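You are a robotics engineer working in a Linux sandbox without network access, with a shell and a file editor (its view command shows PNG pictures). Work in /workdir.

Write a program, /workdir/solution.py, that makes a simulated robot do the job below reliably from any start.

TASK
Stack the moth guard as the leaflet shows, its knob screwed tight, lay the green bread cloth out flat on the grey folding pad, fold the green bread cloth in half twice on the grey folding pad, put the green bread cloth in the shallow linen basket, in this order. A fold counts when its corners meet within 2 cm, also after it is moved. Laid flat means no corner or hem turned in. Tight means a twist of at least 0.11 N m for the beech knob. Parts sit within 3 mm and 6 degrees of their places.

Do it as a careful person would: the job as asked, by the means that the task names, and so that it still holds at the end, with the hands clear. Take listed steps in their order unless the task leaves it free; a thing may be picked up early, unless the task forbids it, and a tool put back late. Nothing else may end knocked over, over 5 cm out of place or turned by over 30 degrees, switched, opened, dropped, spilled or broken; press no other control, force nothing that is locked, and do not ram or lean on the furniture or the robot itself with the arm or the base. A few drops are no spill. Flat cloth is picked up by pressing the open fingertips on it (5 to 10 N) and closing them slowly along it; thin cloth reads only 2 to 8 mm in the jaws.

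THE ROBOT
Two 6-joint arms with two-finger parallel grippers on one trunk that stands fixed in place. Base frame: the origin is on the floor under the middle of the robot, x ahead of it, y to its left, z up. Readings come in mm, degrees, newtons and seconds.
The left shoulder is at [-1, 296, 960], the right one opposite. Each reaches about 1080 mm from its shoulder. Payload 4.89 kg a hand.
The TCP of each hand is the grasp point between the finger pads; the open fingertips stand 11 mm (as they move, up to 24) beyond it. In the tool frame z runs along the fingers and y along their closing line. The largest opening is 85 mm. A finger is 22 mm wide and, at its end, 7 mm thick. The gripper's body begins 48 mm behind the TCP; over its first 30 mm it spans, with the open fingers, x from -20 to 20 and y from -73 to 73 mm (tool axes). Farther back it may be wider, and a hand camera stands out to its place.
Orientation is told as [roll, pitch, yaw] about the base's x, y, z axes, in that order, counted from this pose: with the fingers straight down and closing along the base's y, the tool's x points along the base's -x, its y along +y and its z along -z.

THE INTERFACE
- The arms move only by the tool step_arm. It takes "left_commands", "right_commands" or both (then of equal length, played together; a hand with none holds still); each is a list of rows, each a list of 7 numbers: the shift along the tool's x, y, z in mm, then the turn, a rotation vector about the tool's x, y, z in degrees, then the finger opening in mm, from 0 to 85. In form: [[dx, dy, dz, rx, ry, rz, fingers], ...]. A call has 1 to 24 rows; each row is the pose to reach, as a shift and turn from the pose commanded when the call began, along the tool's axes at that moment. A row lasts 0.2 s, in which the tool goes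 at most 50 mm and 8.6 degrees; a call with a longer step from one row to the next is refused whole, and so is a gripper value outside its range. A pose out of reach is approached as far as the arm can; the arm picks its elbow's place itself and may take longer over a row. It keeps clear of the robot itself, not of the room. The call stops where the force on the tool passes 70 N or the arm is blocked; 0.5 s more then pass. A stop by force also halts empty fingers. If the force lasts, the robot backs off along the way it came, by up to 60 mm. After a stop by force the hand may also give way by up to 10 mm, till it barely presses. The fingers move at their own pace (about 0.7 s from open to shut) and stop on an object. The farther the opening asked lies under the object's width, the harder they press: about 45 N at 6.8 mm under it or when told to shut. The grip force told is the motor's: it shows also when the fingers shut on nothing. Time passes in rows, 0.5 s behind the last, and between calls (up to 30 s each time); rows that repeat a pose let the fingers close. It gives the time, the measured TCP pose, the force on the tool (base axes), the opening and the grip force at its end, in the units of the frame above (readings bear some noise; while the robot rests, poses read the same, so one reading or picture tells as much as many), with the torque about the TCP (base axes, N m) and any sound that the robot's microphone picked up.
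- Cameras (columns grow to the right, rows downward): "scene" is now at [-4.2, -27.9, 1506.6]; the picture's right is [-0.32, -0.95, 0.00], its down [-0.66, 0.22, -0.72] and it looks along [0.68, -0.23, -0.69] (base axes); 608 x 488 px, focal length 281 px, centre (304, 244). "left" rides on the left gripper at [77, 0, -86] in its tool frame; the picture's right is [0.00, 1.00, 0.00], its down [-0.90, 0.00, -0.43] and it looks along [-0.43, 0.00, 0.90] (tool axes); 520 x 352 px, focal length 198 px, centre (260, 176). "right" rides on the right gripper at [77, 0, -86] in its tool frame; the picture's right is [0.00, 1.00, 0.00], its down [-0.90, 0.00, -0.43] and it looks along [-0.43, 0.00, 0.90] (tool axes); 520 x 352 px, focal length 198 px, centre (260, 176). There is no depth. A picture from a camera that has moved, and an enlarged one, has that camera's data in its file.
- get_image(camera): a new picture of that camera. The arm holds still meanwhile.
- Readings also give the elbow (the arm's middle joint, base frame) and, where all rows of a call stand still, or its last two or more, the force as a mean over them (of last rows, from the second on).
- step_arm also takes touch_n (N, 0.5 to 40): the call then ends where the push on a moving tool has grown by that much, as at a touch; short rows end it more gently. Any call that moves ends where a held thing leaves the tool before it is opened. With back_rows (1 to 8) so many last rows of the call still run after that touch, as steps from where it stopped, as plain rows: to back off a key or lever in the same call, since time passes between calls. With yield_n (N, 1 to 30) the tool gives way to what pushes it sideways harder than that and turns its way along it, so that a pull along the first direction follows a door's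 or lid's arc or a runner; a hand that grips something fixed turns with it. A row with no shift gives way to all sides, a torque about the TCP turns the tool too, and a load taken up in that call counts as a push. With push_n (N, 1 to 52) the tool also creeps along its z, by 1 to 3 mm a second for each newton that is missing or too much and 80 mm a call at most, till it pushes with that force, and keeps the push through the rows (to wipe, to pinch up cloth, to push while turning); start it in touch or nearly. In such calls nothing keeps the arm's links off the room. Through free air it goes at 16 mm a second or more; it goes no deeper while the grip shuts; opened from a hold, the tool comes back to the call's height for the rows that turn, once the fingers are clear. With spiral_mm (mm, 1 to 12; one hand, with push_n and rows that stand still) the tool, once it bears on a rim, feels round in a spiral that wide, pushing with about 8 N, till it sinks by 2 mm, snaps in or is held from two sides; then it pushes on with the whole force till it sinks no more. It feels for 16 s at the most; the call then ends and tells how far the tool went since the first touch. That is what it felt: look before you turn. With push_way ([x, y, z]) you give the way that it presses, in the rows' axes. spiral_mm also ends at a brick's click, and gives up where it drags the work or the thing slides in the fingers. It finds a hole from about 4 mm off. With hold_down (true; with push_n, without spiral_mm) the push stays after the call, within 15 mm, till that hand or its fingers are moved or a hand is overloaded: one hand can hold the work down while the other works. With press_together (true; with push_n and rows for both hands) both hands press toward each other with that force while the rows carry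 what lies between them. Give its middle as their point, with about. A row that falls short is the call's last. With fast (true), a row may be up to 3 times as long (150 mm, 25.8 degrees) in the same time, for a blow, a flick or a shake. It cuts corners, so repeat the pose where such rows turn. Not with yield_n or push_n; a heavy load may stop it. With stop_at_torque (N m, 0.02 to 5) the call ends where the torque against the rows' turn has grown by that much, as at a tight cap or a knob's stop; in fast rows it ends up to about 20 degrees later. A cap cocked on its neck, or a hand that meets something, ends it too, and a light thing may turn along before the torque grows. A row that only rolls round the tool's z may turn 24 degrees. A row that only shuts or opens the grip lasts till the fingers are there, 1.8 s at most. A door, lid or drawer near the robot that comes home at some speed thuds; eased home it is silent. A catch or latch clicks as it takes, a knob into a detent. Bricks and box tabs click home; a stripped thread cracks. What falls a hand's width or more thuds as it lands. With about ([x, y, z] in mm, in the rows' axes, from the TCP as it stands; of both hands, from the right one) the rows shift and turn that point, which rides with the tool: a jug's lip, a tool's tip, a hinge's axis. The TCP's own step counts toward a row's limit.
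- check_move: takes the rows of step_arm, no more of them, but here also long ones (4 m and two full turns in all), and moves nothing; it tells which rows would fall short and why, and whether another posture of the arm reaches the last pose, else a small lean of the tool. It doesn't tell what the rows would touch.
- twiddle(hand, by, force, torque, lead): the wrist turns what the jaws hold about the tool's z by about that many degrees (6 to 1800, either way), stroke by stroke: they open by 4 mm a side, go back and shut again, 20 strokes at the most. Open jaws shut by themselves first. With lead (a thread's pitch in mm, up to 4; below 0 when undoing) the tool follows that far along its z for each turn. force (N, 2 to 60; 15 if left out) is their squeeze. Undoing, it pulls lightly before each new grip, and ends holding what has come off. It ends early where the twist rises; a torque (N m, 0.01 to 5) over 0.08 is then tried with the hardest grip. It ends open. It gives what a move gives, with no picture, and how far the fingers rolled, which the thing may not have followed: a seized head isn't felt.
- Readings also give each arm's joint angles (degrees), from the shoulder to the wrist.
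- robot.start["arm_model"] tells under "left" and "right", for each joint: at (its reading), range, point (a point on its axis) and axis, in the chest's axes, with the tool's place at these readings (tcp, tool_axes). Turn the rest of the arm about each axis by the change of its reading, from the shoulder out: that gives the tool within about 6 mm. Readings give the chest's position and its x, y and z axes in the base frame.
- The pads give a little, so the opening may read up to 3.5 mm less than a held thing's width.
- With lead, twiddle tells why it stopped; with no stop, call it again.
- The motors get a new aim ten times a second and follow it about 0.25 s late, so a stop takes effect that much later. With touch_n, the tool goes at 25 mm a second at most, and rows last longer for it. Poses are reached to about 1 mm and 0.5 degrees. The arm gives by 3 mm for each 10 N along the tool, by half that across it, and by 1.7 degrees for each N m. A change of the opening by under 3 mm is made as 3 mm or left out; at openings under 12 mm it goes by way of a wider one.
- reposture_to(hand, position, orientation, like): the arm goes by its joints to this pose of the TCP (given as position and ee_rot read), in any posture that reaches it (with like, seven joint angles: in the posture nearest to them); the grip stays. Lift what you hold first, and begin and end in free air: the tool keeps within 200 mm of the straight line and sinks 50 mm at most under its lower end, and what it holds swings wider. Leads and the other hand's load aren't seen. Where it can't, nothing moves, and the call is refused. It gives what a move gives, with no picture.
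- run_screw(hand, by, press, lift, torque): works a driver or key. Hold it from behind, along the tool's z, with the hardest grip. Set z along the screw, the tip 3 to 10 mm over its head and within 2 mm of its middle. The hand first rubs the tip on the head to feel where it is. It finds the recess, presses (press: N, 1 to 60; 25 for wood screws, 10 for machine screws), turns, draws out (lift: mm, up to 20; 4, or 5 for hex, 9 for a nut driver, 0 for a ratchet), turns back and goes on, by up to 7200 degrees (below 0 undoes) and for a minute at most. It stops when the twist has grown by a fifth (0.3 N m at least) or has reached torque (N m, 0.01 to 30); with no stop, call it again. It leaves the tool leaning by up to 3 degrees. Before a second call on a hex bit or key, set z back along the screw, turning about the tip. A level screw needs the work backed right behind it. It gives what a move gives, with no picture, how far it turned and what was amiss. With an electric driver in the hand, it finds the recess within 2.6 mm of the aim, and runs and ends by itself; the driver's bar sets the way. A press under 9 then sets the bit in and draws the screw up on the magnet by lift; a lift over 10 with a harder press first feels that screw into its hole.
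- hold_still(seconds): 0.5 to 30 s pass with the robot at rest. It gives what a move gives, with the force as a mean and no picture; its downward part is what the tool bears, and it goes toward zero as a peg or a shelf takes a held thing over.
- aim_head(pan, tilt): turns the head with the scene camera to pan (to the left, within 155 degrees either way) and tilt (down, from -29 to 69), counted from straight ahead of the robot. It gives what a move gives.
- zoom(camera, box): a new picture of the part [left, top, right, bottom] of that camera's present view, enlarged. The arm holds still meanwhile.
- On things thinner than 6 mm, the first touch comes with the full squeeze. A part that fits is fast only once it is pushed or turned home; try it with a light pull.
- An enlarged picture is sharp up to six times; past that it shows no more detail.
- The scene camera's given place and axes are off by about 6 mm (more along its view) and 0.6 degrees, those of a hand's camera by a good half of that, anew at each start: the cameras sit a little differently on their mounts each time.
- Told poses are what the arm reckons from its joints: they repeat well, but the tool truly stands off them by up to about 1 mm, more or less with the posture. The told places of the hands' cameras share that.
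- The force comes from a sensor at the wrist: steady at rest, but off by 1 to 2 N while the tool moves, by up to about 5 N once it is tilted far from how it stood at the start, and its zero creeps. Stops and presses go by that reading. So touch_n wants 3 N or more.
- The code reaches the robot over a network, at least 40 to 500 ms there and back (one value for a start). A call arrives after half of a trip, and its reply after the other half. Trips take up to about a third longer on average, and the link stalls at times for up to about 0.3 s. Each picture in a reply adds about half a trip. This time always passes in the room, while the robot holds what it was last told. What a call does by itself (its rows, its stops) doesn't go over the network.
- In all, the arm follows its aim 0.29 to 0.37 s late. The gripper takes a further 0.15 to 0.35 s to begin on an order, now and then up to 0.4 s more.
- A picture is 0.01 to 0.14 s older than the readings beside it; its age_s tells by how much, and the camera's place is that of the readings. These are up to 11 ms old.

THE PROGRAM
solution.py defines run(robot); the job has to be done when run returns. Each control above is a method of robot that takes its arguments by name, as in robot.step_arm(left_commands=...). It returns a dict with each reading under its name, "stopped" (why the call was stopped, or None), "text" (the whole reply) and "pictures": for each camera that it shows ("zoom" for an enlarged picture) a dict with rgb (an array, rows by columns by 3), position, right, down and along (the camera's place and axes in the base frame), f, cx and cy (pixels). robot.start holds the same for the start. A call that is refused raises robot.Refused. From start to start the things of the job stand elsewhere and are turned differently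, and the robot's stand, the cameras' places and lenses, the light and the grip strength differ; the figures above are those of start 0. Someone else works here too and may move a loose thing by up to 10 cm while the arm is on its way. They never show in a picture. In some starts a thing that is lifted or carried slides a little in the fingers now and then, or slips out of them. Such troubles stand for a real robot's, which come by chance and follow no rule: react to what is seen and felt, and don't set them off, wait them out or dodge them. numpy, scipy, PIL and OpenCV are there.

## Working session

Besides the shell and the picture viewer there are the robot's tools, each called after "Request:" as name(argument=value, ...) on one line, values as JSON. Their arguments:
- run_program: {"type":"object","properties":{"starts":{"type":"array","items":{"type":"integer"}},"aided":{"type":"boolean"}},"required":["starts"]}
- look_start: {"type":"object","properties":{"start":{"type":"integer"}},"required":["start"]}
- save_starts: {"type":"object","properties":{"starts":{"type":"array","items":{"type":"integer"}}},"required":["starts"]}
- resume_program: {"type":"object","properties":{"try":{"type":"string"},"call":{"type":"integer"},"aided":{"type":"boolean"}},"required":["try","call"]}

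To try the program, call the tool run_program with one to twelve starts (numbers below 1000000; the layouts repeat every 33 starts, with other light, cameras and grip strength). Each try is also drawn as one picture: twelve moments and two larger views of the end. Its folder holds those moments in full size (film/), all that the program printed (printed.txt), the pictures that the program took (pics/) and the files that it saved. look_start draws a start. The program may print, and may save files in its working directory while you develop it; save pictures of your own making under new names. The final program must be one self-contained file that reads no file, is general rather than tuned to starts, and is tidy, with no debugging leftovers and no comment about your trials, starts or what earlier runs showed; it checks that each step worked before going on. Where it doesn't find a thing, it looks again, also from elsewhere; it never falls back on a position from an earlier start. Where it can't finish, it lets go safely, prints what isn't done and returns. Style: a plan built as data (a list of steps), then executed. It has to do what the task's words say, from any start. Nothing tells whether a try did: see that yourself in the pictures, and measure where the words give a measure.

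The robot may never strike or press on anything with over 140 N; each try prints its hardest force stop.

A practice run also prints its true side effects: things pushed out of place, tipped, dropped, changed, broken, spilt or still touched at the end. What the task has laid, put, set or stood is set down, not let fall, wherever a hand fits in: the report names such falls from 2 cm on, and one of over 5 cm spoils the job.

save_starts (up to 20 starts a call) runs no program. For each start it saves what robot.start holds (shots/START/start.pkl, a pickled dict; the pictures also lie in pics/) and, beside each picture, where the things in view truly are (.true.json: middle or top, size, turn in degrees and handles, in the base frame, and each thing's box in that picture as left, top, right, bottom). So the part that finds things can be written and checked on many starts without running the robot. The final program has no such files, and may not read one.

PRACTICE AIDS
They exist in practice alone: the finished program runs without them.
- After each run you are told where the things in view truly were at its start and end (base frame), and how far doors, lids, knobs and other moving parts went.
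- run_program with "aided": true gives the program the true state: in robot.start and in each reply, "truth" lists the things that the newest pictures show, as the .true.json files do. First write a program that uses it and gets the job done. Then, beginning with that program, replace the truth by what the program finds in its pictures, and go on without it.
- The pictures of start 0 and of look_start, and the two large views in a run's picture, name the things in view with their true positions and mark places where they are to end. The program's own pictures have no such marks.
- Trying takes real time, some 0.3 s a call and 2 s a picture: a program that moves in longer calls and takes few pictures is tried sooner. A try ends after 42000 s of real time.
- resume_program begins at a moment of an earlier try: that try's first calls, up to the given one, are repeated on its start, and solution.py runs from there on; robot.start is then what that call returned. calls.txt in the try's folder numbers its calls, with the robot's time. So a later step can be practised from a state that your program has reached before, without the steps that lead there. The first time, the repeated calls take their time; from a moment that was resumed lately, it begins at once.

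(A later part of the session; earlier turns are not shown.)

```bash
cd /workdir && cat src/f_cloth.py exp/c2.py exp/common.py src/dev.py
```

```text
# ---------------------------------------------------------------- the cloth

class Cloth:
    """Handles the cloth. Hands are placed by their tips; a hand's yaw is the way in which the cloth leaves it."""

    TIP = 20.0
    SIDES = {"left": 1, "right": -1}

    def __init__(self, room):
        self.room, self.body = room, room.body
        self.side = 325.0
        self.splay = {"left": 45, "right": 45}

    def tip(self, hand):
        p, axes = self.body.aim[hand]
        return p + self.TIP * axes[:, 2]

    def holds(self, hand):
        return self.body.opening[hand] == 0 and self.body.width(hand) > 1.0

    def check_hold(self, *hands):
        if not all(map(self.holds, hands)):
            raise Miss("the cloth has slipped from the jaws")

    def stance(self, hand, tip, yaw, opening=30):
        """The least leaning pose that brings a hand's tip to a place, and how easy it is."""
        radial, options = bearing(tip - self.body.reach[hand].base), []
        for lean in range(0, 73, 4):
            for aside in (0, 20, -20, 40) if lean else (0,):
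                axes = tool_axes(yaw, lean, radial + aside)
                pose = tip - self.TIP * axes[:, 2], axes
                options.append((pose, self.room.ease(hand, [pose], opening)))
                if options[-1][1] > 6:
                    return options[-1]
        return max(options, key=lambda option: option[1])

    def carry(self, *stops, **options):
        """Moves through stops that map hands to (tip, yaw)."""
        ways = {hand: [(*self.stance(hand, *stop[hand])[0], None) for stop in stops] for hand in stops[0]}
        return self.body.travel(ways, **options)

    def abreast(self, middle, span, yaw):
        """A stop with both hands side by side, facing a bearing."""
        return {hand: (middle + side * span / 2 * heading(yaw + 90), yaw - side * self.splay[hand])
                for hand, side in self.SIDES.items()}

    def overview(self):
        room = self.room
        return Outline(room.sweep(room.pad.centre), room.pad.at(0, 0, 3))

    def grab_heap(self):
        """The right hand takes the cloth wherever it is thickest."""
        room, body = self.room, self.body
        outline = self.overview()
        if outline.area < 3000:
            raise Miss("the cloth is not in sight")
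        depth = ndimage.distance_transform_edt(outline.mask)
        inner = outline.plan.xy[depth > 0.8 * depth.max()]
        place = at_height(random.choice(inner), room.z)
        p, axes = self.stance("right", place + 25 * UP, random.uniform(-30, 60), 60)[0]
        room.hop("right", p + 70 * UP, axes, 56)
        body.travel({"right": [(p + 25 * UP, None, None)] + [(p - z * UP, None, None) for z in range(-20, 36, 4)]},
                    touch_n=3)
        body.go("right", opening=0, push_n=5)
        self.check_hold("right")

    def sight_lowest(self, taker, holder, yaw, level):
        """Looks at the hanging cloth from three sides, level with its lowest point; gives the cloth's points."""
        room, body = self.room, self.body
        aim = at_height(self.tip(holder), level)
        for _ in range(4):
            self.check_hold(holder)
            pictures = []
            for turned in (-28, 28, 0):
                room.hop(taker, aim + 58 * UP - 165 * heading(yaw + turned), tool_axes(yaw + turned, 66), 85, height=0)
                pictures.append(body.look(taker, aim, 125))
            points = hanging_cloth(pictures, self.tip(holder), room.z + 60)
            lowest = points[:, 2].min() if len(points) > 300 else aim[2] + 110
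            if lowest > self.tip(holder)[2] - 70:
                break
            if lowest < room.z + 170:
                body.go(holder, body.aim[holder][0] + (room.z + 220 - lowest) * UP)
                lowest = room.z + 220
            elif -85 < lowest - aim[2] < 20:
                return points
            aim[2] = lowest + 10
        raise Miss("the cloth does not hang from the hand")

    def take_lowest(self, taker, holder, height, length):
        """One hand lifts the cloth and the other takes its lowest point; gives the length between them."""
        room, body = self.room, self.body
        place = room.pad.at(-110, 40, height)
        yaw, level = bearing(place - body.reach[taker].base) - 8 * self.SIDES[taker], place[2] - length
        self.carry({holder: (place, -45 * self.SIDES[holder])})
        for bite in (20, 26, 32):
            points = self.sight_lowest(taker, holder, yaw, level)
            level = points[:, 2].min()
            tip = points[points[:, 2] < level + 5].mean(0)
            near = points[(np.abs(points[:, 2] - level - bite) < 5) & (np.linalg.norm(points - tip, axis=1) < 55)]
            goal = near.mean(0) if len(near) else tip + bite * UP
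            axes = max((tool_axes(yaw + turned, lean) for turned in (0, 15, -15) for lean in (74, 62)), key=lambda a: min(
                6, room.ease(taker, [(goal - back * a[:, 2] - 40 * UP, a) for back in (4, 110)], 70)))
            below = goal - 4 * axes[:, 2] - 40 * UP
            body.travel({taker: [(below - 100 * axes[:, 2], axes, 70), (below, None, None),
                                 (below + 40 * UP, None, None), (None, None, None), (None, None, 0)]}, pace=30)
            if self.holds(taker):
                self.splay[taker] = 70
                return norm(self.tip(holder) - self.tip(taker))
            body.travel({taker: [(None, None, 70), (below, None, None), (below - 100 * axes[:, 2], None, None)]})
        raise Miss("the lowest corner of the cloth eludes the jaws")

    def hand_over(self, holder, span):
        """Both hands come level and one lets go."""
        room, body = self.room, self.body
        self.carry(self.abreast(room.pad.at(-110, 40 + 50 * self.SIDES[holder], 560), min(span - 15, 220), room.pad.yaw))
        body.go(holder, opening=85)
        room.park(holder)

    def stretch(self, middle, yaw):
        """Lifts the cloth by both grips and draws it taut between them; gives their distance."""
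        span = min(norm(self.tip("left") - self.tip("right")) - 25, 380)
        self.carry(self.abreast(middle, span, yaw), pace=32)
        self.check_hold(*HANDS)
        self.carry(self.abreast(middle, min(span + 200, 1.45 * self.side), yaw), pace=4.5, touch_n=3)
        self.check_hold(*HANDS)
        return norm(self.tip("left") - self.tip("right")) - 10

    def lay(self, end, yaw, length, span=None):
        """Lays the cloth down taut, so that it trails from the hands toward a bearing."""
        facing, way = wrap(yaw, 180), heading(yaw)
        high = end + 0.5 * length * way + (length + 70) * UP
        if span:
            self.carry(self.abreast(high, span, facing), pace=32)
        span = span or self.stretch(high, facing)
        arc = [(1.06, 1.14), (1.02, 1.04), (0.82, 0.95), (0.6, 0.82), (0.34, 0.6), (0.12, 0.3), (0.03, 0.1), (0, 0.03)]
        self.carry(*(self.abreast(end + length * (x * way + z * UP), span, facing) for x, z in arc), pace=30)
        self.check_hold(*HANDS)

    def pinch(self, places, opening=44):
        """Presses open fingers on the cloth and shuts them; places maps hands to (place, yaw)."""
        room, body, poses = self.room, self.body, {}
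        for hand, (place, yaw) in places.items():
            options = [tool_axes(yaw, lean) for lean in (0, 8, -8, 16, -16, 24, -24, 32, -32, 40, -40)]
            options = [(at_height(place, room.z + 4) - self.TIP * axes[:, 2], axes) for axes in options]
            poses[hand] = max(options, key=lambda pose: min(4, room.ease(hand, [pose], opening)))
        body.travel({h: room.over(h, p + 25 * UP, axes, opening) for h, (p, axes) in poses.items()})
        for hand, (p, axes) in poses.items():
            body.go(hand, p - 12 * UP, touch_n=4, pace=3)
            body.go(hand, opening=0, push_n=6, push_way=(-UP @ axes).tolist())
            self.check_hold(hand)

    def release(self, *hands):
        body = self.body
        body.travel({h: [(None, None, 40), (body.aim[h][0] + 60 * UP, None, None)] for h in hands}, pace=20)

    def corner_toward(self, outline, way):
        """The outline's corner that juts out farthest toward a bearing: its tip and the way inward."""
        tip = outline.rim[np.argmax(outline.rim @ heading(way)[:2])]
        for corner in outline.corners:
            if norm(corner.tip - tip) < 25:
                return at_height(corner.tip, self.room.z), bearing(corner.inward)
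        near = outline.plan.xy[outline.mask & (np.linalg.norm(outline.plan.xy - tip, axis=-1) < 45)]
        return at_height(tip, self.room.z), bearing(near.mean(0) - tip)

    def bite(self, hand, tip, inward, style):
        side = self.SIDES[hand]
        kind, opening, rim = style
        if kind == "square":
            self.splay[hand] = 90
            return tip + 15 * heading(inward - 45 * side) + (opening / 2 + rim) * heading(inward + 45 * side), inward - 45 * side
        if kind == "across":
            self.splay[hand] = 110
            return tip + (opening / 2 + rim) * heading(inward), inward - 90 * side
        self.splay[hand] = 45
        return tip + (opening / 2 + rim) * heading(inward), inward

    def spread(self, style):
        room, pad = self.room, self.room.pad
        room.posts.pop("cloth", None)
        self.grab_heap()
        self.hand_over("right", self.take_lowest("left", "right", 520, 200))
        if self.take_lowest("right", "left", 660, 390) < 1.15 * self.side:
            self.hand_over("left", 300)
            self.hand_over("right", self.take_lowest("left", "right", 660, 400))
            self.take_lowest("right", "left", 660, 400)
        self.lay(pad.at(-15, 0), pad.yaw + 220, 0.7 * self.side)
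        self.release("right")
        outline = self.overview()
        offsets = outline.rim - self.tip("left")[:2]
        apart = np.linalg.norm(offsets, axis=1)
        angles = np.degrees(np.arctan2(offsets[:, 1], offsets[:, 0]))
        corner = self.corner_toward(outline, angles[apart > 0.6 * apart.max()].min() - 35)
        self.pinch({"right": self.bite("right", *corner, style)}, style[1])
        self.splay["left"] = 35
        self.lay_square()

    def lay_square(self, span=None):
        pad = self.room.pad
        self.lay(pad.at(-25, 5) - (self.side / 2 - 25) * heading(pad.yaw + 5), pad.yaw + 5, self.side - 20, span)
        self.release(*HANDS)
        self.room.park("left")
_wrapm(Cloth,'take_lowest',lambda s,r,*a:snap(s,f'took {r:.0f}',350,False))
_wrapm(Cloth,'stretch',lambda s,r,*a:snap(s,f'stretch {r:.0f}',250,False))
_wrapm(Cloth,'lay',lambda s,r,*a:snap(s,'laid',50,False))
_wrapm(Cloth,'pinch',lambda s,r,*a:snap(s,'pinched',50,False))
def tc(C):
    pad=C.room.pad; c=np.array(truth(C.body,'green bread cloth')[0]['own_corners']); c[:,2]=pad.centre[2]
    return c
def fold1(C,style):
    b,room,pad=C.body,C.room,C.room.pad
    c=tc(C); idx=[np.argmax(c@heading(pad.yaw+a)) for a in (135,-135,45,-45)]; NL,NR,FL,FR=c[idx]
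    yaw=bearing(NL-NR+FL-FR)-90; e=heading(yaw)
    C.pinch({'left':C.bite('left',NL,yaw-45,style),'right':C.bite('right',NR,yaw+45,style)},style[1])
    span=norm(C.tip('left')-C.tip('right')); bite=style[1]+style[2]
    far=(FL+FR)/2; far=far-e*(pad.local(far)[0]+25)
    C.carry(C.abreast(far-290*e+70*UP,span,yaw),C.abreast(far-205*e+160*UP,span,yaw),pace=20); snap(C,'dragged',50)
    c=tc(C); far=c[idx[2:]].mean(0)
    C.carry(C.abreast(far-130*e+140*UP,span,yaw),pace=20)
    for h,i in zip(HANDS,idx[2:]): b.look(h,c[i],70)
    c=tc(C); far=c[idx[2:]].mean(0); yaw=bearing(c[idx[2]]-c[idx[3]])-90; e=heading(yaw)
    C.carry(*(C.abreast(far-x*e+z*UP,span,yaw) for x,z in((75,90),(bite,35),(bite-10,12))),pace=16); snap(C,'down',50)
    for h,i in zip(HANDS,idx[2:]): b.look(h,c[i],70)
    C.release(*HANDS)
    for h,i in zip(HANDS,idx[2:]): b.look(h,c[i],70)
    room.park('left'); C.overview(); snap(C,'FOLD1',0)
    c=tc(C); R=(c[idx[1]]+c[idx[3]])/2; L=(c[idx[0]]+c[idx[2]])/2; u=unit(L-R); yaw=bearing(u)-90; e=heading(yaw)
    op,rim,ins=random.choice([44,56]),random.choice([-6,6]),random.choice([50,75]); say('fold2',op,rim,ins)
    C.pinch({'right':(R-ins*e+(op/2+rim)*u,yaw)},op); bite=op+rim
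    far=L-ins*e-50*u
    C.carry({'right':(far-300*u+50*UP,yaw)},{'right':(far-205*u+150*UP,yaw)},pace=20); snap(C,'dragged',50); b.look('right')
    c=tc(C); far=(c[idx[0]]+c[idx[2]])/2-ins*e
    C.carry(*({'right':(far-x*u+z*UP,yaw)} for x,z in((130,135),(80,90),(bite,38),(bite-10,16))),pace=16); snap(C,'down',50)
    C.release('right'); C.overview(); snap(C,'FOLD2',0)
def run(robot):
    b,room=setup(robot); C=Cloth(room); pad=room.pad
    STY=[('square',40,6),('square',30,6),('square',40,-4),('across',40,8),('along',32,10)]
    fresh=True; t0=_time.time()
    for it in range(6):
      if _time.time()-t0>1100: break
      try:
        style=random.choice(STY); say('STYLE',str(style),'fresh' if fresh else '')
        if fresh: C.spread(style)
        else:
            C.pinch({h:C.bite(h,*C.corner_toward(o,pad.yaw+135*s),style) for h,s in C.SIDES.items()},style[1]); C.lay_square()
        o=C.overview(); snap(C,'END',0); op=truth(b,'green bread cloth')[0]['lies_open']; fresh=op<0.55
        if op>0.94:
            style=random.choice(STY[:3]); say('FOLD',str(style)); fold1(C,style); break
      except Miss as e:
        say('MISS',str(e)[:60]); snap(C,'end')
        hs=[h for h in HANDS if C.holds(h)]
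        if hs:
            h=hs[0]
            if C.tip(h)[2]>room.z+40: C.carry({h:(pad.at(-60,0,400),0)},{h:(pad.at(-100,0,60),0)})
        C.release(*HANDS); room.park(*HANDS); o=C.overview(); fresh=truth(b,'green bread cloth')[0]['lies_open']<0.55
def setup(robot):
    b=Body(robot); room=Room(b)
    for n in('grey folding pad','basket','moth guard foot','green bread cloth'): truth(b,n)
    room.calibrate(); say('offset',*b.camera_offset.values())
    room.survey()
    for n,q in(('grey folding pad',room.pad),('basket',room.basket)):
        t=truth(b,n); t=min(t,key=lambda t:norm(t['top']-q.centre)) if t else None
        say(n,q.centre,q.score,*([q.centre-t['top'],wrap(q.yaw-t['yaw'],90),2*q.half-t['size'][0]] if t else []))
    f=truth(b,'moth guard foot'); c=f[0]['centre'] if f else room.pad.at(-45,275)
    say('PAD',room.pad.yaw)
    room.posts['guard']=[(*c[:2],room.z+25,35),(*c[:2],room.z+175,26)]
    b.scene=Picture(robot.start['pictures']['scene'])
    return b,room
def _wrapm(cls,name,after):
    f=getattr(cls,name)
    def g(self,*a,**k):
        r=f(self,*a,**k); after(self,r,*a); return r
    setattr(cls,name,g)
def snap(s,tag,z=250,full=True):
    zoom_at(s.body,'scene',s.body.scene,s.room.pad.at(-40,0,z),330)
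    t=truth(s.body,'green bread cloth')
    if not t: return say(tag)
    t=t[0]; c=np.array(t['own_corners']); loc=np.c_[s.room.pad.local(c),c[:,2]-s.room.z].round()
    say(tag,'open',t['lies_open'],loc if full else '',*[f"{h[0]}:{np.argmin(np.linalg.norm(c-s.tip(h),axis=1))}/{np.linalg.norm(c-s.tip(h),axis=1).min():.0f} w{s.body.width(h)} g{s.body.state[h+'_grip_force']}" for h in HANDS if s.body.opening[h]==0])
_wrapm(Room,'sweep',lambda s,r,*a:say('SWEEP'))

# ---- dev helpers
import time as _time, json as _json
_T0=_time.time()
def _fmt(x):
    if isinstance(x,(np.ndarray,list,tuple)):
        try: return str(np.round(np.array(x,float),1).tolist()).replace(' ','').replace('.0,',',').replace('.0]',']')
        except Exception: return str(x)
    if isinstance(x,(float,np.floating)): return f"{x:.2f}"
    return str(x)
def say(*a):
    with open('log.txt','a') as f: f.write(f"[{_time.time()-_T0:4.0f}|{_N[0]}|{_N[1]:.0f}s] "+' '.join(_fmt(x) for x in a)+'\n')
_N=[0,0.0]
_call=Body.call
def _logged(self,name,**kw):
    r=_call(self,name,**kw)
    _N[0]+=1; _N[1]=self.state.get('time_s',0)
    rec={'n':_N[0],'name':name,'opt':{k:v for k,v in kw.items() if 'commands' not in k}}
    rec.update({k:v for k,v in r.items() if k not in('pictures','text')})
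    with open('calls.jsonl','a') as f: f.write(_json.dumps(rec,default=lambda o:np.asarray(o).tolist())+'\n')
    for t in {t['name'] for t in r.get('truth') or []}: _SEEN[t]=[x for x in r['truth'] if x['name']==t]
    for k,p in r['pictures'].items():
        nm=f"p{_N[0]:03d}_{kw.get('camera',k)[0]}{'z' if k=='zoom' else ''}"
        cv2.imwrite(nm+'.png',np.ascontiguousarray(p['rgb'][...,::-1]))
        meta={a:b for a,b in p.items() if a!='rgb'}; meta['truth']=r.get('truth'); meta['offset']=self.camera_offset.get(kw.get('camera')); meta['hand']=kw.get('camera'); meta['state']={a:b for a,b in self.state.items() if a.startswith(('left_','right_'))}
        _json.dump(meta,open(nm+'.json','w'),default=lambda o:np.asarray(o).tolist())
    if r['stopped'] and 'asked' not in r['stopped']: say('STOP',name,r['stopped'][:150])
    for k,v in r.items():
        if 'out of reach' in k or 'itself' in k: say('SHORT',k[:30],str(v)[:110])
    return r
Body.call=_logged
_SEEN={}
def truth(b,name):
    t=[t for t in b.state.get('truth',[]) if t['name']==name]
    if t: _SEEN[name]=t
    return t or _SEEN.get(name,[])
def brief(b,h,tag=''):
    s=b.state
    say(tag,h[0],'p',s[h+'_position'],'F',s[h+'_wrist_force'],'w',s[h+'_grip_width'],'gf',s[h+'_grip_force'],[l[:70] for l in s['text'].split('\n') if not l.startswith(('left_','right_','chest','head','time_s','left joints','right joints','taken','stopped in','stops so'))])
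def cloth(b,tag=''):
    for t in truth(b,'green bread cloth'):
        c=np.array(t['own_corners'])
        say(tag,'open',t['lies_open'],'top',t['top_z'],c,'sides',[int(norm(c[i]-c[(i+1)%4])) for i in range(4)])
        return c
def zoom_at(b,cam,ref,p,half):
    c=ref.pixel(p); h=ref.f*half/((np.array(p)-ref.position)@ref.axes[2]); asp=ref.size[0]/ref.size[1]
    box=[c[0]-h*asp,c[1]-h,c[0]+h*asp,c[1]+h]
    box=[float(np.clip(v,0,ref.size[i%2])) for i,v in enumerate(box)]
    return Picture(b.call('zoom',camera=cam,box=box)['pictures']['zoom'])
def true_pad(b):
    f=truth(b,'moth guard foot')[0]; z0=f['foot_top_z'][0]-8.5
    p=truth(b,'grey folding pad')
    if p: return np.array(p[0]['top']),p[0]['yaw']+90
    t=truth(b,'moth guard board')[0]; yaw=t['yaw']+90
    return at_height(np.array(t['centre'])+heading(yaw)*45-heading(yaw+90)*346,z0),yaw
_init=Body.__init__
def _init2(self,robot):
    for h in HANDS:
        if h not in robot.start['pictures']: robot.start['pictures'][h]=robot.get_image(camera=h)['pictures'][h]
    _init(self,robot)
Body.__init__=_init2
```

```bash
cd /workdir && cat src/e_guard.py exp/g3.py; cat tools/dev.sh tools/logs.sh tools/tops.py tools/lib.py tools/mont.py tools/sub.py
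```

```text
# ---------------------------------------------------------------- the moth guard

Kind = namedtuple("Kind", "name colour radius height")
FOOT = Kind("foot", "dark", 32.4, 14.7)
RING = Kind("cedar ring", "red", 24.1, 13.1)
CAPSULE = Kind("lavender capsule", "purple", 20.1, 21.0)
KNOB = Kind("beech knob", None, 14.2, 23.5)
Part = namedtuple("Part", "kind centre score")


class Guard:
    """Builds the moth guard with the left hand. The kinds give proportions; the scale is measured."""

    LEAN = 50
    BOARD = 9.0
    PITCH = 1.0
    TWIST = 0.18

    def __init__(self, room, order):
        self.room, self.body = room, room.body
        self.length = FOOT.height + sum(kind.height for kind in order) + 0.4 * KNOB.height
        self.scale = None
        self.rod = self.base = self.top = None
        self.stacked, self.loose, self.spots = [], [], []
        self.capped = False

    @property
    def tip(self):
        return self.base + self.scale * self.length

    def circles(self, picture, kind, near, within, cell, slack=0.08):
        scales = (0.88, 1.24) if self.scale is None else (self.scale * (1 - slack), self.scale * (1 + slack))
        return round_things(picture, near, within, cell, [kind.radius * s for s in scales], kind.colour)

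    def scan(self, shift=(0, 0)):
        """Looks over the table beside the pad for the rod and the loose parts."""
        room = self.room
        middle = room.pad.at(shift[0] - 40, room.pad.half + 125 + shift[1], self.BOARD + 11)
        picture = room.view("left", middle, 420, 235)
        if self.scale is None:
            sizes = [radius / kind.radius for kind in (RING, CAPSULE)
                     for score, _, radius in self.circles(picture, kind, middle, 240, 1.0) if score > 0.55]
            if not sizes:
                raise Miss("the parts of the moth guard are not in sight")
            self.scale = float(np.median(sizes))
            self.base = room.z + self.BOARD
            self.top = self.base + self.scale * FOOT.height
        if shift == (0, 0) or self.rod is None:
            self.find_stack(picture, middle)
        self.loose = []
        for kind in (RING, CAPSULE, KNOB):
            for score, centre, _ in self.circles(picture, kind, middle, 290, 1.4):
                taken = any(norm(centre - other.centre) < self.scale * other.kind.radius + 12 for other in self.loose)
                behind = room.pad.local(centre)[0] > room.pad.half - 40 and room.pad.local(centre)[1] < 330
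                if score > (0.36 if kind is KNOB else 0.45) and not (taken or behind or self.on_stack(picture, centre)):
                    self.loose.append(Part(kind, centre, score))
        self.list_posts()

    def find_stack(self, picture, middle):
        """The rod stands where the foot and the topmost part are seen one above the other."""
        seen = self.circles(picture, FOOT, at_height(middle, self.base + 11), 250, 1.4)
        if self.stacked:
            seen += self.circles(picture, self.stacked[-1], at_height(middle, self.top - 3), 250, 1.4, 0.04)
            seen += [(0.3, self.rod, 0)]
        totals = [sum(score for score, other, _ in seen if norm((other - centre)[:2]) < 9) for _, centre, _ in seen]
        if max(totals, default=0) < 0.5:
            raise Miss("the foot of the moth guard is not in sight")
        self.rod = at_height(seen[np.argmax(totals)][1], 0)

    def on_stack(self, picture, centre):
        sight = (centre - picture.position) / (centre - picture.position)[2]
        return any(norm((centre + (z - centre[2]) * sight - self.rod)[:2]) < 31 * self.scale
                   for z in np.linspace(self.base, self.top, 12))

    def list_posts(self, without=None):
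        self.room.posts["guard"] = [(*self.rod[:2], self.base + FOOT.height * self.scale, FOOT.radius * self.scale),
                                    (*self.rod[:2], self.top, RING.radius * self.scale), (*self.rod[:2], self.tip, 5)]
        self.room.posts["parts"] = [
            (*part.centre[:2], self.room.z + self.BOARD + part.kind.height * self.scale, part.kind.radius * self.scale)
            for part in self.loose if part.score > 0.45 and (without is None or norm((part.centre - without)[:2]) > 20)]

    def search(self, kind):
        """Yields places where a loose part of a kind seems to lie, looking farther round as needed."""
        for shift in ((0, 0), (-40, -300), (60, 40), (-60, 200), (-40, -480)):
            self.scan(shift)
            found = [part for part in self.loose if part.kind is kind]
            if kind is not KNOB:
                middle = np.mean([part.centre for part in self.loose if part.score > 0.45] + [self.rod], 0)
                found.sort(key=lambda part: norm((part.centre - middle)[:2]) if not self.stacked else part.centre[0])
                found.sort(key=lambda part: part.score < 0.58)
            yield from (part.centre for part in found[:3])

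    def grip_pose(self, kind, bottom, yaw, lean, rise):
        """The pose at which the lowest corners of the pads are beside a part's axis, so far above its bottom."""
        axes = tool_axes(yaw, lean)
        corner = np.array([11 * np.sign(lean), 0, finger_length(2 * kind.radius * self.scale)])
        inset = 11 * np.clip(1 - abs(lean) / 45, 0, 1) * np.sign(lean) * heading(yaw)
        return bottom + rise * UP - axes @ corner - inset, axes

    def easiest(self, kind, bottoms, options, ignore=()):
        """Of some (yaw, lean), the one that reaches a part at all the given places best."""
        def merit(option):
            poses = [self.grip_pose(kind, bottom, *option, 2) for bottom in bottoms]
            above = [(at_height(p, self.room.z + 225), axes) for p, axes in poses]
            ease = self.room.ease("left", poses + above, 2 * kind.radius * self.scale + 14, ignore)
            return min(ease, 7) - self.room.twist("left", poses[0]) / 120 - abs(option[1]) / 40 + random.random()
        return max(options, key=merit)

    def close_look(self, kind, centre):
        """The middle of a part's underside, and the way uphill if it lies across the board's edge."""
        height, radius = kind.height * self.scale, kind.radius * self.scale
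        near = at_height(centre, self.room.z + self.BOARD + (0.6 * height if kind is KNOB else height - 2))
        picture = self.body.look("left", near, radius + 26)
        found = self.circles(picture, kind, near, 20, 0.5, 0.11)
        if not found or found[0][0] < (0.3 if kind is KNOB else 0.45):
            return None, None
        plan = Plan(picture, at_height(found[0][1], self.room.z + self.BOARD), radius + 20)
        offsets = plan.xy - found[0][1][:2]
        apart = np.linalg.norm(offsets, axis=-1)
        band = plan.seen & (apart > radius + 8) & (apart < radius + 20)
        for other in self.room.posts["parts"] + self.room.posts["guard"][:1]:
            band &= np.linalg.norm(plan.xy - other[:2], axis=-1) > other[3] + 12
        yellow = blurred(tint(plan.rgb, "yellow"), 1.5)
        pale, deep = np.percentile(yellow[band], (15, 90))
        board = band & (yellow > (pale + deep) / 2)
        tilted = deep - pale > 0.13 and board.sum() < 0.58 * band.sum()
        return at_height(found[0][1], plan.z), bearing(offsets[board].mean(0)) if tilted else None

    def grasp(self, kind, bottom, yaw, lean, rise, feel=True):
        """Lowers the open fingers round a part, feeling for what it lies on, and shuts them; gives that height."""
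        body, width = self.body, 2 * kind.radius * self.scale
        p, axes = self.grip_pose(kind, bottom, yaw, lean, 0)
        body.go("left", p + (kind.height * self.scale + 12) * UP, axes, width + 14)
        if feel:
            body.travel({"left": [(p + 5 * UP, None, None)] + [(p - z * UP, None, None) for z in range(-3, 18, 2)]},
                        touch_n=3)
            spread = (finger_length(width) - finger_length(width + 14)) * math.cos(math.radians(lean))
            felt = body.pose("left")[0][2] - p[2] + spread
            if felt > 4.5:
                raise Miss(f"a finger came down on something beside the {kind.name}")
            p, bottom = p + felt * UP, bottom + felt * UP
        if body.go("left", p + rise * UP, axes, touch_n=None if feel else 4)["stopped"]:
            raise Miss(f"a finger came down on the {kind.name}")
        body.go("left", opening=0)
        if not 0.72 * width < body.width("left") < width + 5:
            raise Miss(f"the {kind.name} is not in the jaws")
        return bottom

    def free_spot(self, near):
        """A level, free spot that the hand reaches with its fingers straight down."""
        spots = self.spots + [self.room.pad.at(x, y) for x in (-175, -120, -60, 0) for y in (175, 120, 60, 0)]
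        return max(spots, key=lambda s: min(25, self.room.ease(
            "left", [(s + z * UP, tool_axes(yaw)) for yaw in (-30, 60) for z in (24, 225)], 85)) - norm(s - near) / 100)

    def shift(self, kind, bottom, yaws):
        """Puts a part down on a free spot."""
        room, body, spot = self.room, self.body, self.free_spot(bottom)
        yaw, lean = self.easiest(kind, [bottom, spot], [(y, a) for y in yaws for a in (0, 15, -15, 28, -30, -45)])
        rise = 0.3 * kind.height * self.scale - 2
        p, axes = self.grip_pose(kind, bottom, yaw, lean, rise)
        room.hop("left", p + 50 * UP, axes)
        self.grasp(kind, bottom, yaw, lean, rise, feel=False)
        p = self.grip_pose(kind, spot, yaw, lean, rise)[0]
        room.hop("left", p + 22 * UP, axes)
        body.go("left", p - 8 * UP, touch_n=3, pace=2)
        body.go("left", opening=body.width("left") + 16)
        return spot

    def fetch(self, kind):
        """Brings the hand over a loose part that lies level; gives its place and the hand's yaw and lean."""
        leaning = [(yaw, -self.LEAN) for yaw in range(50, 250, 5)]
        for centre in self.search(kind):
            self.list_posts(without=centre)
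            bottom = at_height(centre, self.room.z + self.BOARD)
            for moved in (False, True):
                yaw, lean = self.easiest(kind, [bottom], leaning)
                self.room.hop("left", *self.grip_pose(kind, bottom, yaw, lean, 60), 85)
                bottom, uphill = self.close_look(kind, bottom)
                if bottom is None:
                    break
                if uphill is None or moved:
                    return bottom, yaw, lean
                bottom = self.shift(kind, bottom, [uphill + turned for turned in (-12, 0, 12, 168, 180, 192)])
            if kind is not KNOB:
                break
        raise Miss(f"no loose {kind.name} is where it was looked for")

    def sight_rod(self, poses):
        """Measures the rod's place from some poses of the hand."""
        pictures = []
        for p, axes in poses:
            self.room.hop("left", self.body.reach["left"].nearest(p, axes), axes, height=0 if pictures else 225)
            pictures.append(self.body.look("left", at_height(self.rod, self.tip - 10), 32))
        if self.capped:
            face = at_height(self.rod, self.top + 0.8 * KNOB.height * self.scale)
            seen = [circle[1] for picture in pictures for circle in self.circles(picture, KNOB, face, 14, 0.4)[:1]]
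            if len(seen) < 2:
                raise Miss("the knob is not where it was")
            self.rod = at_height(np.mean(seen, 0), 0)
            return
        heights = max(self.top + 2, self.tip - 45), max(self.top + 7, self.tip - 5)
        rod, plainness = upright_rod(pictures, self.rod, heights, 3.0 * self.scale)
        if plainness < 0.12:
            raise Miss("the rod is not where it was")
        self.rod = rod

    def thread(self, kind):
        """Takes a ring or capsule and carries it down the rod to its seat."""
        room, body = self.room, self.body
        bottom, yaw, lean = self.fetch(kind)
        rise = 0.5 * kind.height * self.scale - 5
        bottom = self.grasp(kind, bottom, yaw, lean, rise)
        self.spots.append(bottom)
        if not self.stacked:
            self.scale = (body.width("left") + 1.6) / (2 * kind.radius)
        height = kind.height * self.scale
        yaw, _ = self.easiest(kind, [at_height(self.rod, self.top)], [(y, lean) for y in range(50, 250, 5)], ["guard"])
        p, axes = self.grip_pose(kind, at_height(self.rod, self.tip + 14), yaw, lean, rise)
        self.sight_rod([(p + 50 * heading(yaw) + side * heading(yaw + 90), axes) for side in (38, -38)])
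        for _ in range(3):
            p = self.grip_pose(kind, at_height(self.rod, self.tip), yaw, lean, rise)[0]
            face = at_height(self.rod, self.tip + height - 1.5) + body.pose("left")[0] - p
            found = self.circles(body.look("left", face, 36), kind, face, 14, 0.4)
            if not found or found[0][0] < 0.3:
                raise Miss(f"the {kind.name} has turned in the jaws")
            p = p + face - found[0][1]
            body.travel({"left": [(p + 14 * UP, axes, None), (p + 7 * UP, None, None)]})
            depth = self.tip - self.top
            downs = [*np.arange(-5, 8, 2.0), *np.linspace(9, depth - 6, 5), *np.arange(depth - 4, depth + 13, 2.0)]
            body.travel({"left": [(p - down * UP, None, None) for down in downs]}, touch_n=4)
            if p[2] - body.pose("left")[0][2] > 10:
                break
            body.go("left", p + 14 * UP)
            self.sight_rod([(p + 14 * UP + 50 * heading(yaw) + side * heading(yaw + 90), axes) for side in (30, -45)])
        else:
            raise Miss(f"the {kind.name} does not go onto the rod")
        if p[2] - body.pose("left")[0][2] < depth - 5:
            body.go("left", p - (depth + 10) * UP, touch_n=12, yield_n=2, pace=6)
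        seat = self.tip - p[2] + body.pose("left")[0][2]
        if abs(seat - self.top) > 6:
            raise Miss(f"the {kind.name} has not come to rest on the stack")
        body.go("left", opening=2 * RING.radius * self.scale + 16)
        self.stacked.append(kind)
        self.top = seat + height
        self.list_posts()
        body.go("left", body.aim["left"][0] + 22 * UP + 25 * heading(yaw))

    def hold_foot(self):
        """The right hand takes hold of the foot, so that it does not turn along with the knob."""
        room, body = self.room, self.body

        def pose(yaw, back=0):
            p, axes = self.grip_pose(FOOT, at_height(self.rod, self.base) - 6 * heading(yaw), yaw, 49, 2.5)
            return p + back * (UP - heading(yaw)), axes
        yaw = max(range(-30, 91, 5), key=lambda y: min(
            15, room.ease("right", [pose(y), pose(y, 50)], 85, ["guard"])) - abs(y - 45) / 20)
        room.hop("right", *pose(yaw, 55), 85)
        if body.go("right", pose(yaw)[0], touch_n=4, pace=10)["stopped"]:
            if norm(body.pose("right")[0] - pose(yaw)[0]) > 6:
                raise Miss("the right hand met something on its way to the foot")
            body.go("right", pose(yaw)[0] + 3 * UP)
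        body.go("right", opening=0)
        if abs(body.width("right") - 2 * FOOT.radius * self.scale) > 9:
            raise Miss("the foot is not in the right hand's jaws")

    def roll(self, degrees, pitch=0.0, opening=None, **options):
        """Turns the left hand about its upright axis; with an opening, it lets go for the turn and shuts after it."""
        p, axes = self.body.aim["left"]
        angles = np.linspace(0, degrees, math.ceil(abs(degrees) / 23) + 1)
        rows = [(p + angle / 360 * pitch * UP, turn(UP, angle) @ axes, opening or 0) for angle in angles]
        return self.body.play({"left": rows + [(*rows[-1][:2], 0)] if opening else rows[1:]}, **options)

    def set_knob(self):
        """Centres the knob in the jaws by two grips across each other and sets it on the rod."""
        room, body = self.room, self.body
        bottom = self.fetch(KNOB)[0]
        rise, width = 0.25 * KNOB.height * self.scale, 2 * KNOB.radius * self.scale
        yaw = bearing(self.rod - body.reach["left"].base) + 75
        if room.ease("left", [(bottom + z * UP, tool_axes(y)) for y in (yaw, yaw + 90) for z in (24, 225)], 50) < 8:
            bottom = self.shift(KNOB, bottom, range(-180, 180, 15))
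        room.hop("left", *self.grip_pose(KNOB, bottom, yaw + 90, 0, 50))
        self.grasp(KNOB, bottom, yaw + 90, 0, rise)
        self.roll(-90, opening=width + 18)
        if abs(body.width("left") - width) > 3:
            raise Miss("the knob is not upright in the jaws")
        p = self.over_rod()
        body.go("left", p - 24 * UP)
        if not body.go("left", p - 42 * UP, touch_n=4, pace=1)["stopped"]:
            raise Miss("the knob has missed the rod")

    def over_rod(self):
        """With the foot held by the right hand, gives the left hand's place for a knob 40 mm above its seat."""
        yaw = bearing(self.rod - self.body.reach["left"].base) + 75
        p = self.grip_pose(KNOB, at_height(self.rod, self.top + 40), yaw, 0, 0.25 * KNOB.height * self.scale)[0]
        self.sight_rod([(p, tool_axes(yaw + turned)) for turned in (80, 0)])
        self.hold_foot()
        self.sight_rod([(p, tool_axes(yaw + turned)) for turned in (0, 80)])
        return at_height(self.rod, p[2])

    def screw_knob(self):
        """Runs the knob down the thread, tightens it and feels that it sits on the stack."""
        body, width = self.body, 2 * KNOB.radius * self.scale
        if self.capped:
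            self.scan()
            body.go("left", self.over_rod() - 36 * UP)
            body.go("left", opening=0)
        else:
            self.set_knob()
        lowest = self.grip_pose(KNOB, at_height(self.rod, self.top), 0, 0, 3.5)[0][2]
        for _ in range(18):
            p = body.aim["left"][0]
            stroke = max(10, 165 + body.state["left_joint angles"][6])
            if self.roll(-stroke, self.PITCH * (p[2] > lowest), stop_at_torque=0.07)["stopped"]:
                reply = body.call("twiddle", hand="left", by=240, torque=self.TWIST, lead=self.PITCH)
                body.aim["left"], body.opening["left"] = body.pose("left"), body.width("left")
                if "torque asked" in (reply["stopped"] or ""):
                    break
                body.go("left", p, tool_axes(body.state["left_ee_rot"][2]))
            self.roll(165 - body.state["left_joint angles"][6], opening=width + 9)
            self.capped = abs(body.width("left") - width) < 3
            if not self.capped:
                raise Miss("the knob has come off the rod")
        else:
            raise Miss("the knob does not get tight")
        self.capped = True
        crown = at_height(self.rod, self.top + KNOB.height * self.scale + finger_length(0))
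        body.travel({"left": [(crown + 12 * UP, None, None), (None, None, 0)]})
        body.go("left", crown - 6 * UP, touch_n=3, pace=1.5)
        if abs(body.pose("left")[0][2] - crown[2]) > 4.5:
            raise Miss("the knob does not sit on the stack")
        self.top = self.tip + 0.6 * KNOB.height * self.scale
        self.loose = []
        self.list_posts()
        self.let_go()

    def let_go(self):
        """Sets down what the left hand holds, frees the foot and takes both hands away."""
        room, body = self.room, self.body
        p, axes = body.aim["left"]
        holding = body.opening["left"] == 0 and body.width("left") > 8
        if holding and self.capped:
            body.go("left", opening=body.width("left") + 16)
        body.go("left", body.reach["left"].nearest(at_height(p, max(p[2], room.z + 225)), axes))
        p, facing = body.aim["right"]
        if p[2] < room.z + 100:
            body.travel({"right": [(None, None, 85), (p + 12 * UP - 70 * facing[:, 2], None, None)]}, pace=14)
        room.park("right")
        if holding and not self.capped:
            spot = self.free_spot(body.aim["left"][0]) - 20 * axes[:, 2]
            room.hop("left", spot + 50 * UP, axes)
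            body.go("left", spot - 10 * UP, touch_n=3, pace=3)
            body.go("left", opening=min(85, body.width("left") + 16))
        room.park("left")
def _wrapm(cls,name,after):
    f=getattr(cls,name)
    def g(self,*a,**k):
        r=f(self,*a,**k); after(self,r,*a); return r
    setattr(cls,name,g)
def _near(b,name,p):
    t=truth(b,name)
    return min(t,key=lambda t:norm((np.array(t.get('centre',t.get('top')))-p)[:2])) if t else None
def _cl(self,r,kind,c):
    t=_near(self.body,kind.name,c)
    if t: say('look',kind.name[-4:],None if r[0] is None else (r[0]-t['centre'])[:2],'tilt',t['tilt'],r[1])
def _rod(self,r,*a):
    t=truth(self.body,'moth guard foot')[0]; say('rod',(self.rod-t['centre'])[:2],'tip',self.tip-t['foot_top_z'][1],'tilt',t['tilt'],_PL[-1])
def _scan(self,r,*a):
    t=truth(self.body,'moth guard foot')[0]; say('scan',a,(self.rod-t['centre'])[:2],' '.join(f"{p.kind.name[-4]}{p.score:.2f}" for p in self.loose))
_PL=[0]; _ur=upright_rod
def upright_rod(*a):
    r=_ur(*a); _PL.append(float(r[1])); return r
_wrapm(Guard,'close_look',_cl); _wrapm(Guard,'sight_rod',_rod); _wrapm(Guard,'scan',_scan)
_wrapm(Guard,'grasp',lambda s,r,k,*a:say('grasp',r[2]-s.room.z,s.body.width('left')-2*k.radius*s.scale))
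def run(robot):
    b=Body(robot); room=Room(b); order=[RING,CAPSULE]*3+[RING]; G=Guard(room,order)
    for n in('grey folding pad','basket','moth guard foot'): truth(b,n)
    try:
        room.survey()
        for n,q in(('grey folding pad',room.pad),('basket',room.basket)):
            t=_near(b,n,q.centre)
            say(n,q.score,*([q.centre-t['top'],wrap(q.yaw-t['yaw'],90),2*q.half-t['size'][0]] if t else []))
        for k in order:
            G.thread(k); say('top',G.top-G.base)
        G.screw_knob()
        b.look('left'); say('knob on',truth(b,'beech knob')[0]['foot_top_z'][0]-truth(b,'moth guard foot')[0]['foot_top_z'][1],np.array(truth(b,'beech knob')[0]['centre'])-truth(b,'moth guard foot')[0]['centre'])
        zoom_at(b,'scene',Picture(robot.start['pictures']['scene']),at_height(G.rod,G.top-50),170)
    except Miss as e:
        say('MISS',e)
#!/bin/bash
cd /workdir; tools/mk.sh src/a_base.py src/c_see.py src/d_outline.py src/b_room.py src/e_guard.py src/f_cloth.py src/dev.py exp/common.py "$@"; date
#!/bin/bash
cd /workdir; r=$1; shift; date
for d in runs/${r}_start*; do echo "== ${d##*start}"; grep -v "SWEEP\|offset\|folding pad\|basket \[\|PAD\|STOP${1:+\|$1}" $d/log.txt | sed 's/^\[ *[0-9]*|\([0-9]*\)|[0-9]*s\]/\1/; s/ open / /' | cut -c1-170; tail -1 $d/log.txt | cut -d']' -f1; done
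import sys; sys.path.insert(0,'/workdir/tools')
from lib import *
g=load('a_base.py','c_see.py','d_outline.py'); globals().update(g)
# tops.py cols scale files...
ims=[]
fs=[]
for a in sys.argv[3:]:
    if os.path.isdir(a):
        fs+=[f"{a}/p{int(l.split('|')[1]):03d}_rz.png" for l in open(a+'/log.txt') if 'SWEEP' in l]
    else: fs.append(a)
for f in fs:
    d=os.path.dirname(f); n=int(os.path.basename(f)[1:4]); p=[pic(g,f'{d}/p{k:03d}_rz.png') for k in (n-2,n)]
    import re
    c=np.array(eval(re.search(r'grey folding pad (\[.*?\])',open(d+'/log.txt').read()).group(1)))
    o=Outline(p,c+[0,0,5]); im=o.plan.rgb.copy()
    P=lambda q:tuple(np.rint(q-o.plan.origin).astype(int).tolist())
    if o.area>3000:
        for q,h in list(zip(o.rim,o.hem))[::2]: cv2.circle(im,P(q),1,(255,0,0) if h>0.035 else (0,0,255),-1)
        for k in o.corners: cv2.circle(im,P(k.tip),9,(255,255,0),2)
    im=np.ascontiguousarray(im.transpose(1,0,2)[::-1,::-1][60:-60,60:-60])
    ims.append(label(cv2.resize(im,None,fx=float(sys.argv[2]),fy=float(sys.argv[2]),interpolation=cv2.INTER_AREA),d.split('start')[1]+' '+os.path.basename(f)[1:4]))
tile(ims,int(sys.argv[1]))
import json,glob,os,sys,pickle
import numpy as np, cv2
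def load(*parts):
    g={}
    for p in parts: exec(compile(open('/workdir/src/'+p).read(),p,'exec'),g)
    return g
def pic(g,f):
    m=json.load(open(f[:-4]+'.json')); m['rgb']=cv2.imread(f)[...,::-1]
    p=g['Picture'](m); p.meta=m
    if m.get('offset') is not None:
        st=m['state']; h=m['hand']; ax=g['Rotation'].from_euler('xyz',st[h+'_ee_rot'],degrees=True).as_matrix()@g['FINGERS_DOWN']
        p.position=p.position+ax@m['offset']; p.hide_hand(np.array(st[h+'_position']),ax,st[h+'_grip_width'])
    return p
def tile(ims,cols,out='/workdir/view/a.png',scale=1):
    ims=[i if i.ndim==3 else np.dstack([i]*3) for i in ims]
    h=max(i.shape[0] for i in ims); w=max(i.shape[1] for i in ims)
    ims=[np.pad(i,((0,h-i.shape[0]),(0,w-i.shape[1]),(0,0))) for i in ims]
    while len(ims)%cols: ims.append(ims[0]*0)
    im=np.vstack([np.hstack(ims[i:i+cols]) for i in range(0,len(ims),cols)]).astype(np.uint8)
    if scale!=1: im=cv2.resize(im,None,fx=scale,fy=scale,interpolation=cv2.INTER_AREA)
    cv2.imwrite(out,im[...,::-1])
def label(im,t,y=14):
    cv2.putText(im,t,(3,y),0,0.45,(0,0,0),3); cv2.putText(im,t,(3,y),0,0.45,(255,255,0),1); return im
def things(s):
    T={}
    for c in ['scene','left','right']:
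        for x in json.load(open(f'/workdir/shots/{s%33}/pics/000_{c}.true.json'))['things']:
            T[(x['name'],tuple(x.get('centre',x.get('top'))))]=x
    o={}
    for k,x in T.items(): o.setdefault(k[0],[]).append(x)
    return o
import sys,glob,cv2,numpy as np,os
# mont.py cols width files...
cols=int(sys.argv[1]); w=int(sys.argv[2]); fs=sys.argv[3:]
ims=[]
h=int(w*0.8)
for f in fs:
    im=cv2.imread(f); s=min(w/im.shape[1],h/im.shape[0]); im=cv2.resize(im,None,fx=s,fy=s,interpolation=cv2.INTER_AREA)
    o=np.zeros((h,w,3),np.uint8); o[:im.shape[0],:im.shape[1]]=im[:h,:w]
    t=os.path.basename(f)[:-4]
    cv2.putText(o,t,(3,14),0,0.45,(0,0,0),3); cv2.putText(o,t,(3,14),0,0.45,(0,255,255),1)
    ims.append(o)
while len(ims)%cols: ims.append(ims[0]*0)
cv2.imwrite('/workdir/view/a.png',np.vstack([np.hstack(ims[i:i+cols]) for i in range(0,len(ims),cols)]))
def sub(f,a,b):
    f='/workdir/'+f; s=open(f).read(); assert s.count(a)==1,(f,a,s.count(a)); open(f,'w').write(s.replace(a,b))
def cut(f,a,b,new):
    f='/workdir/'+f; s=open(f).read(); i=s.index(a); j=s.index(b,i+1) if b else len(s); open(f,'w').write(s[:i]+new+s[j:])
```

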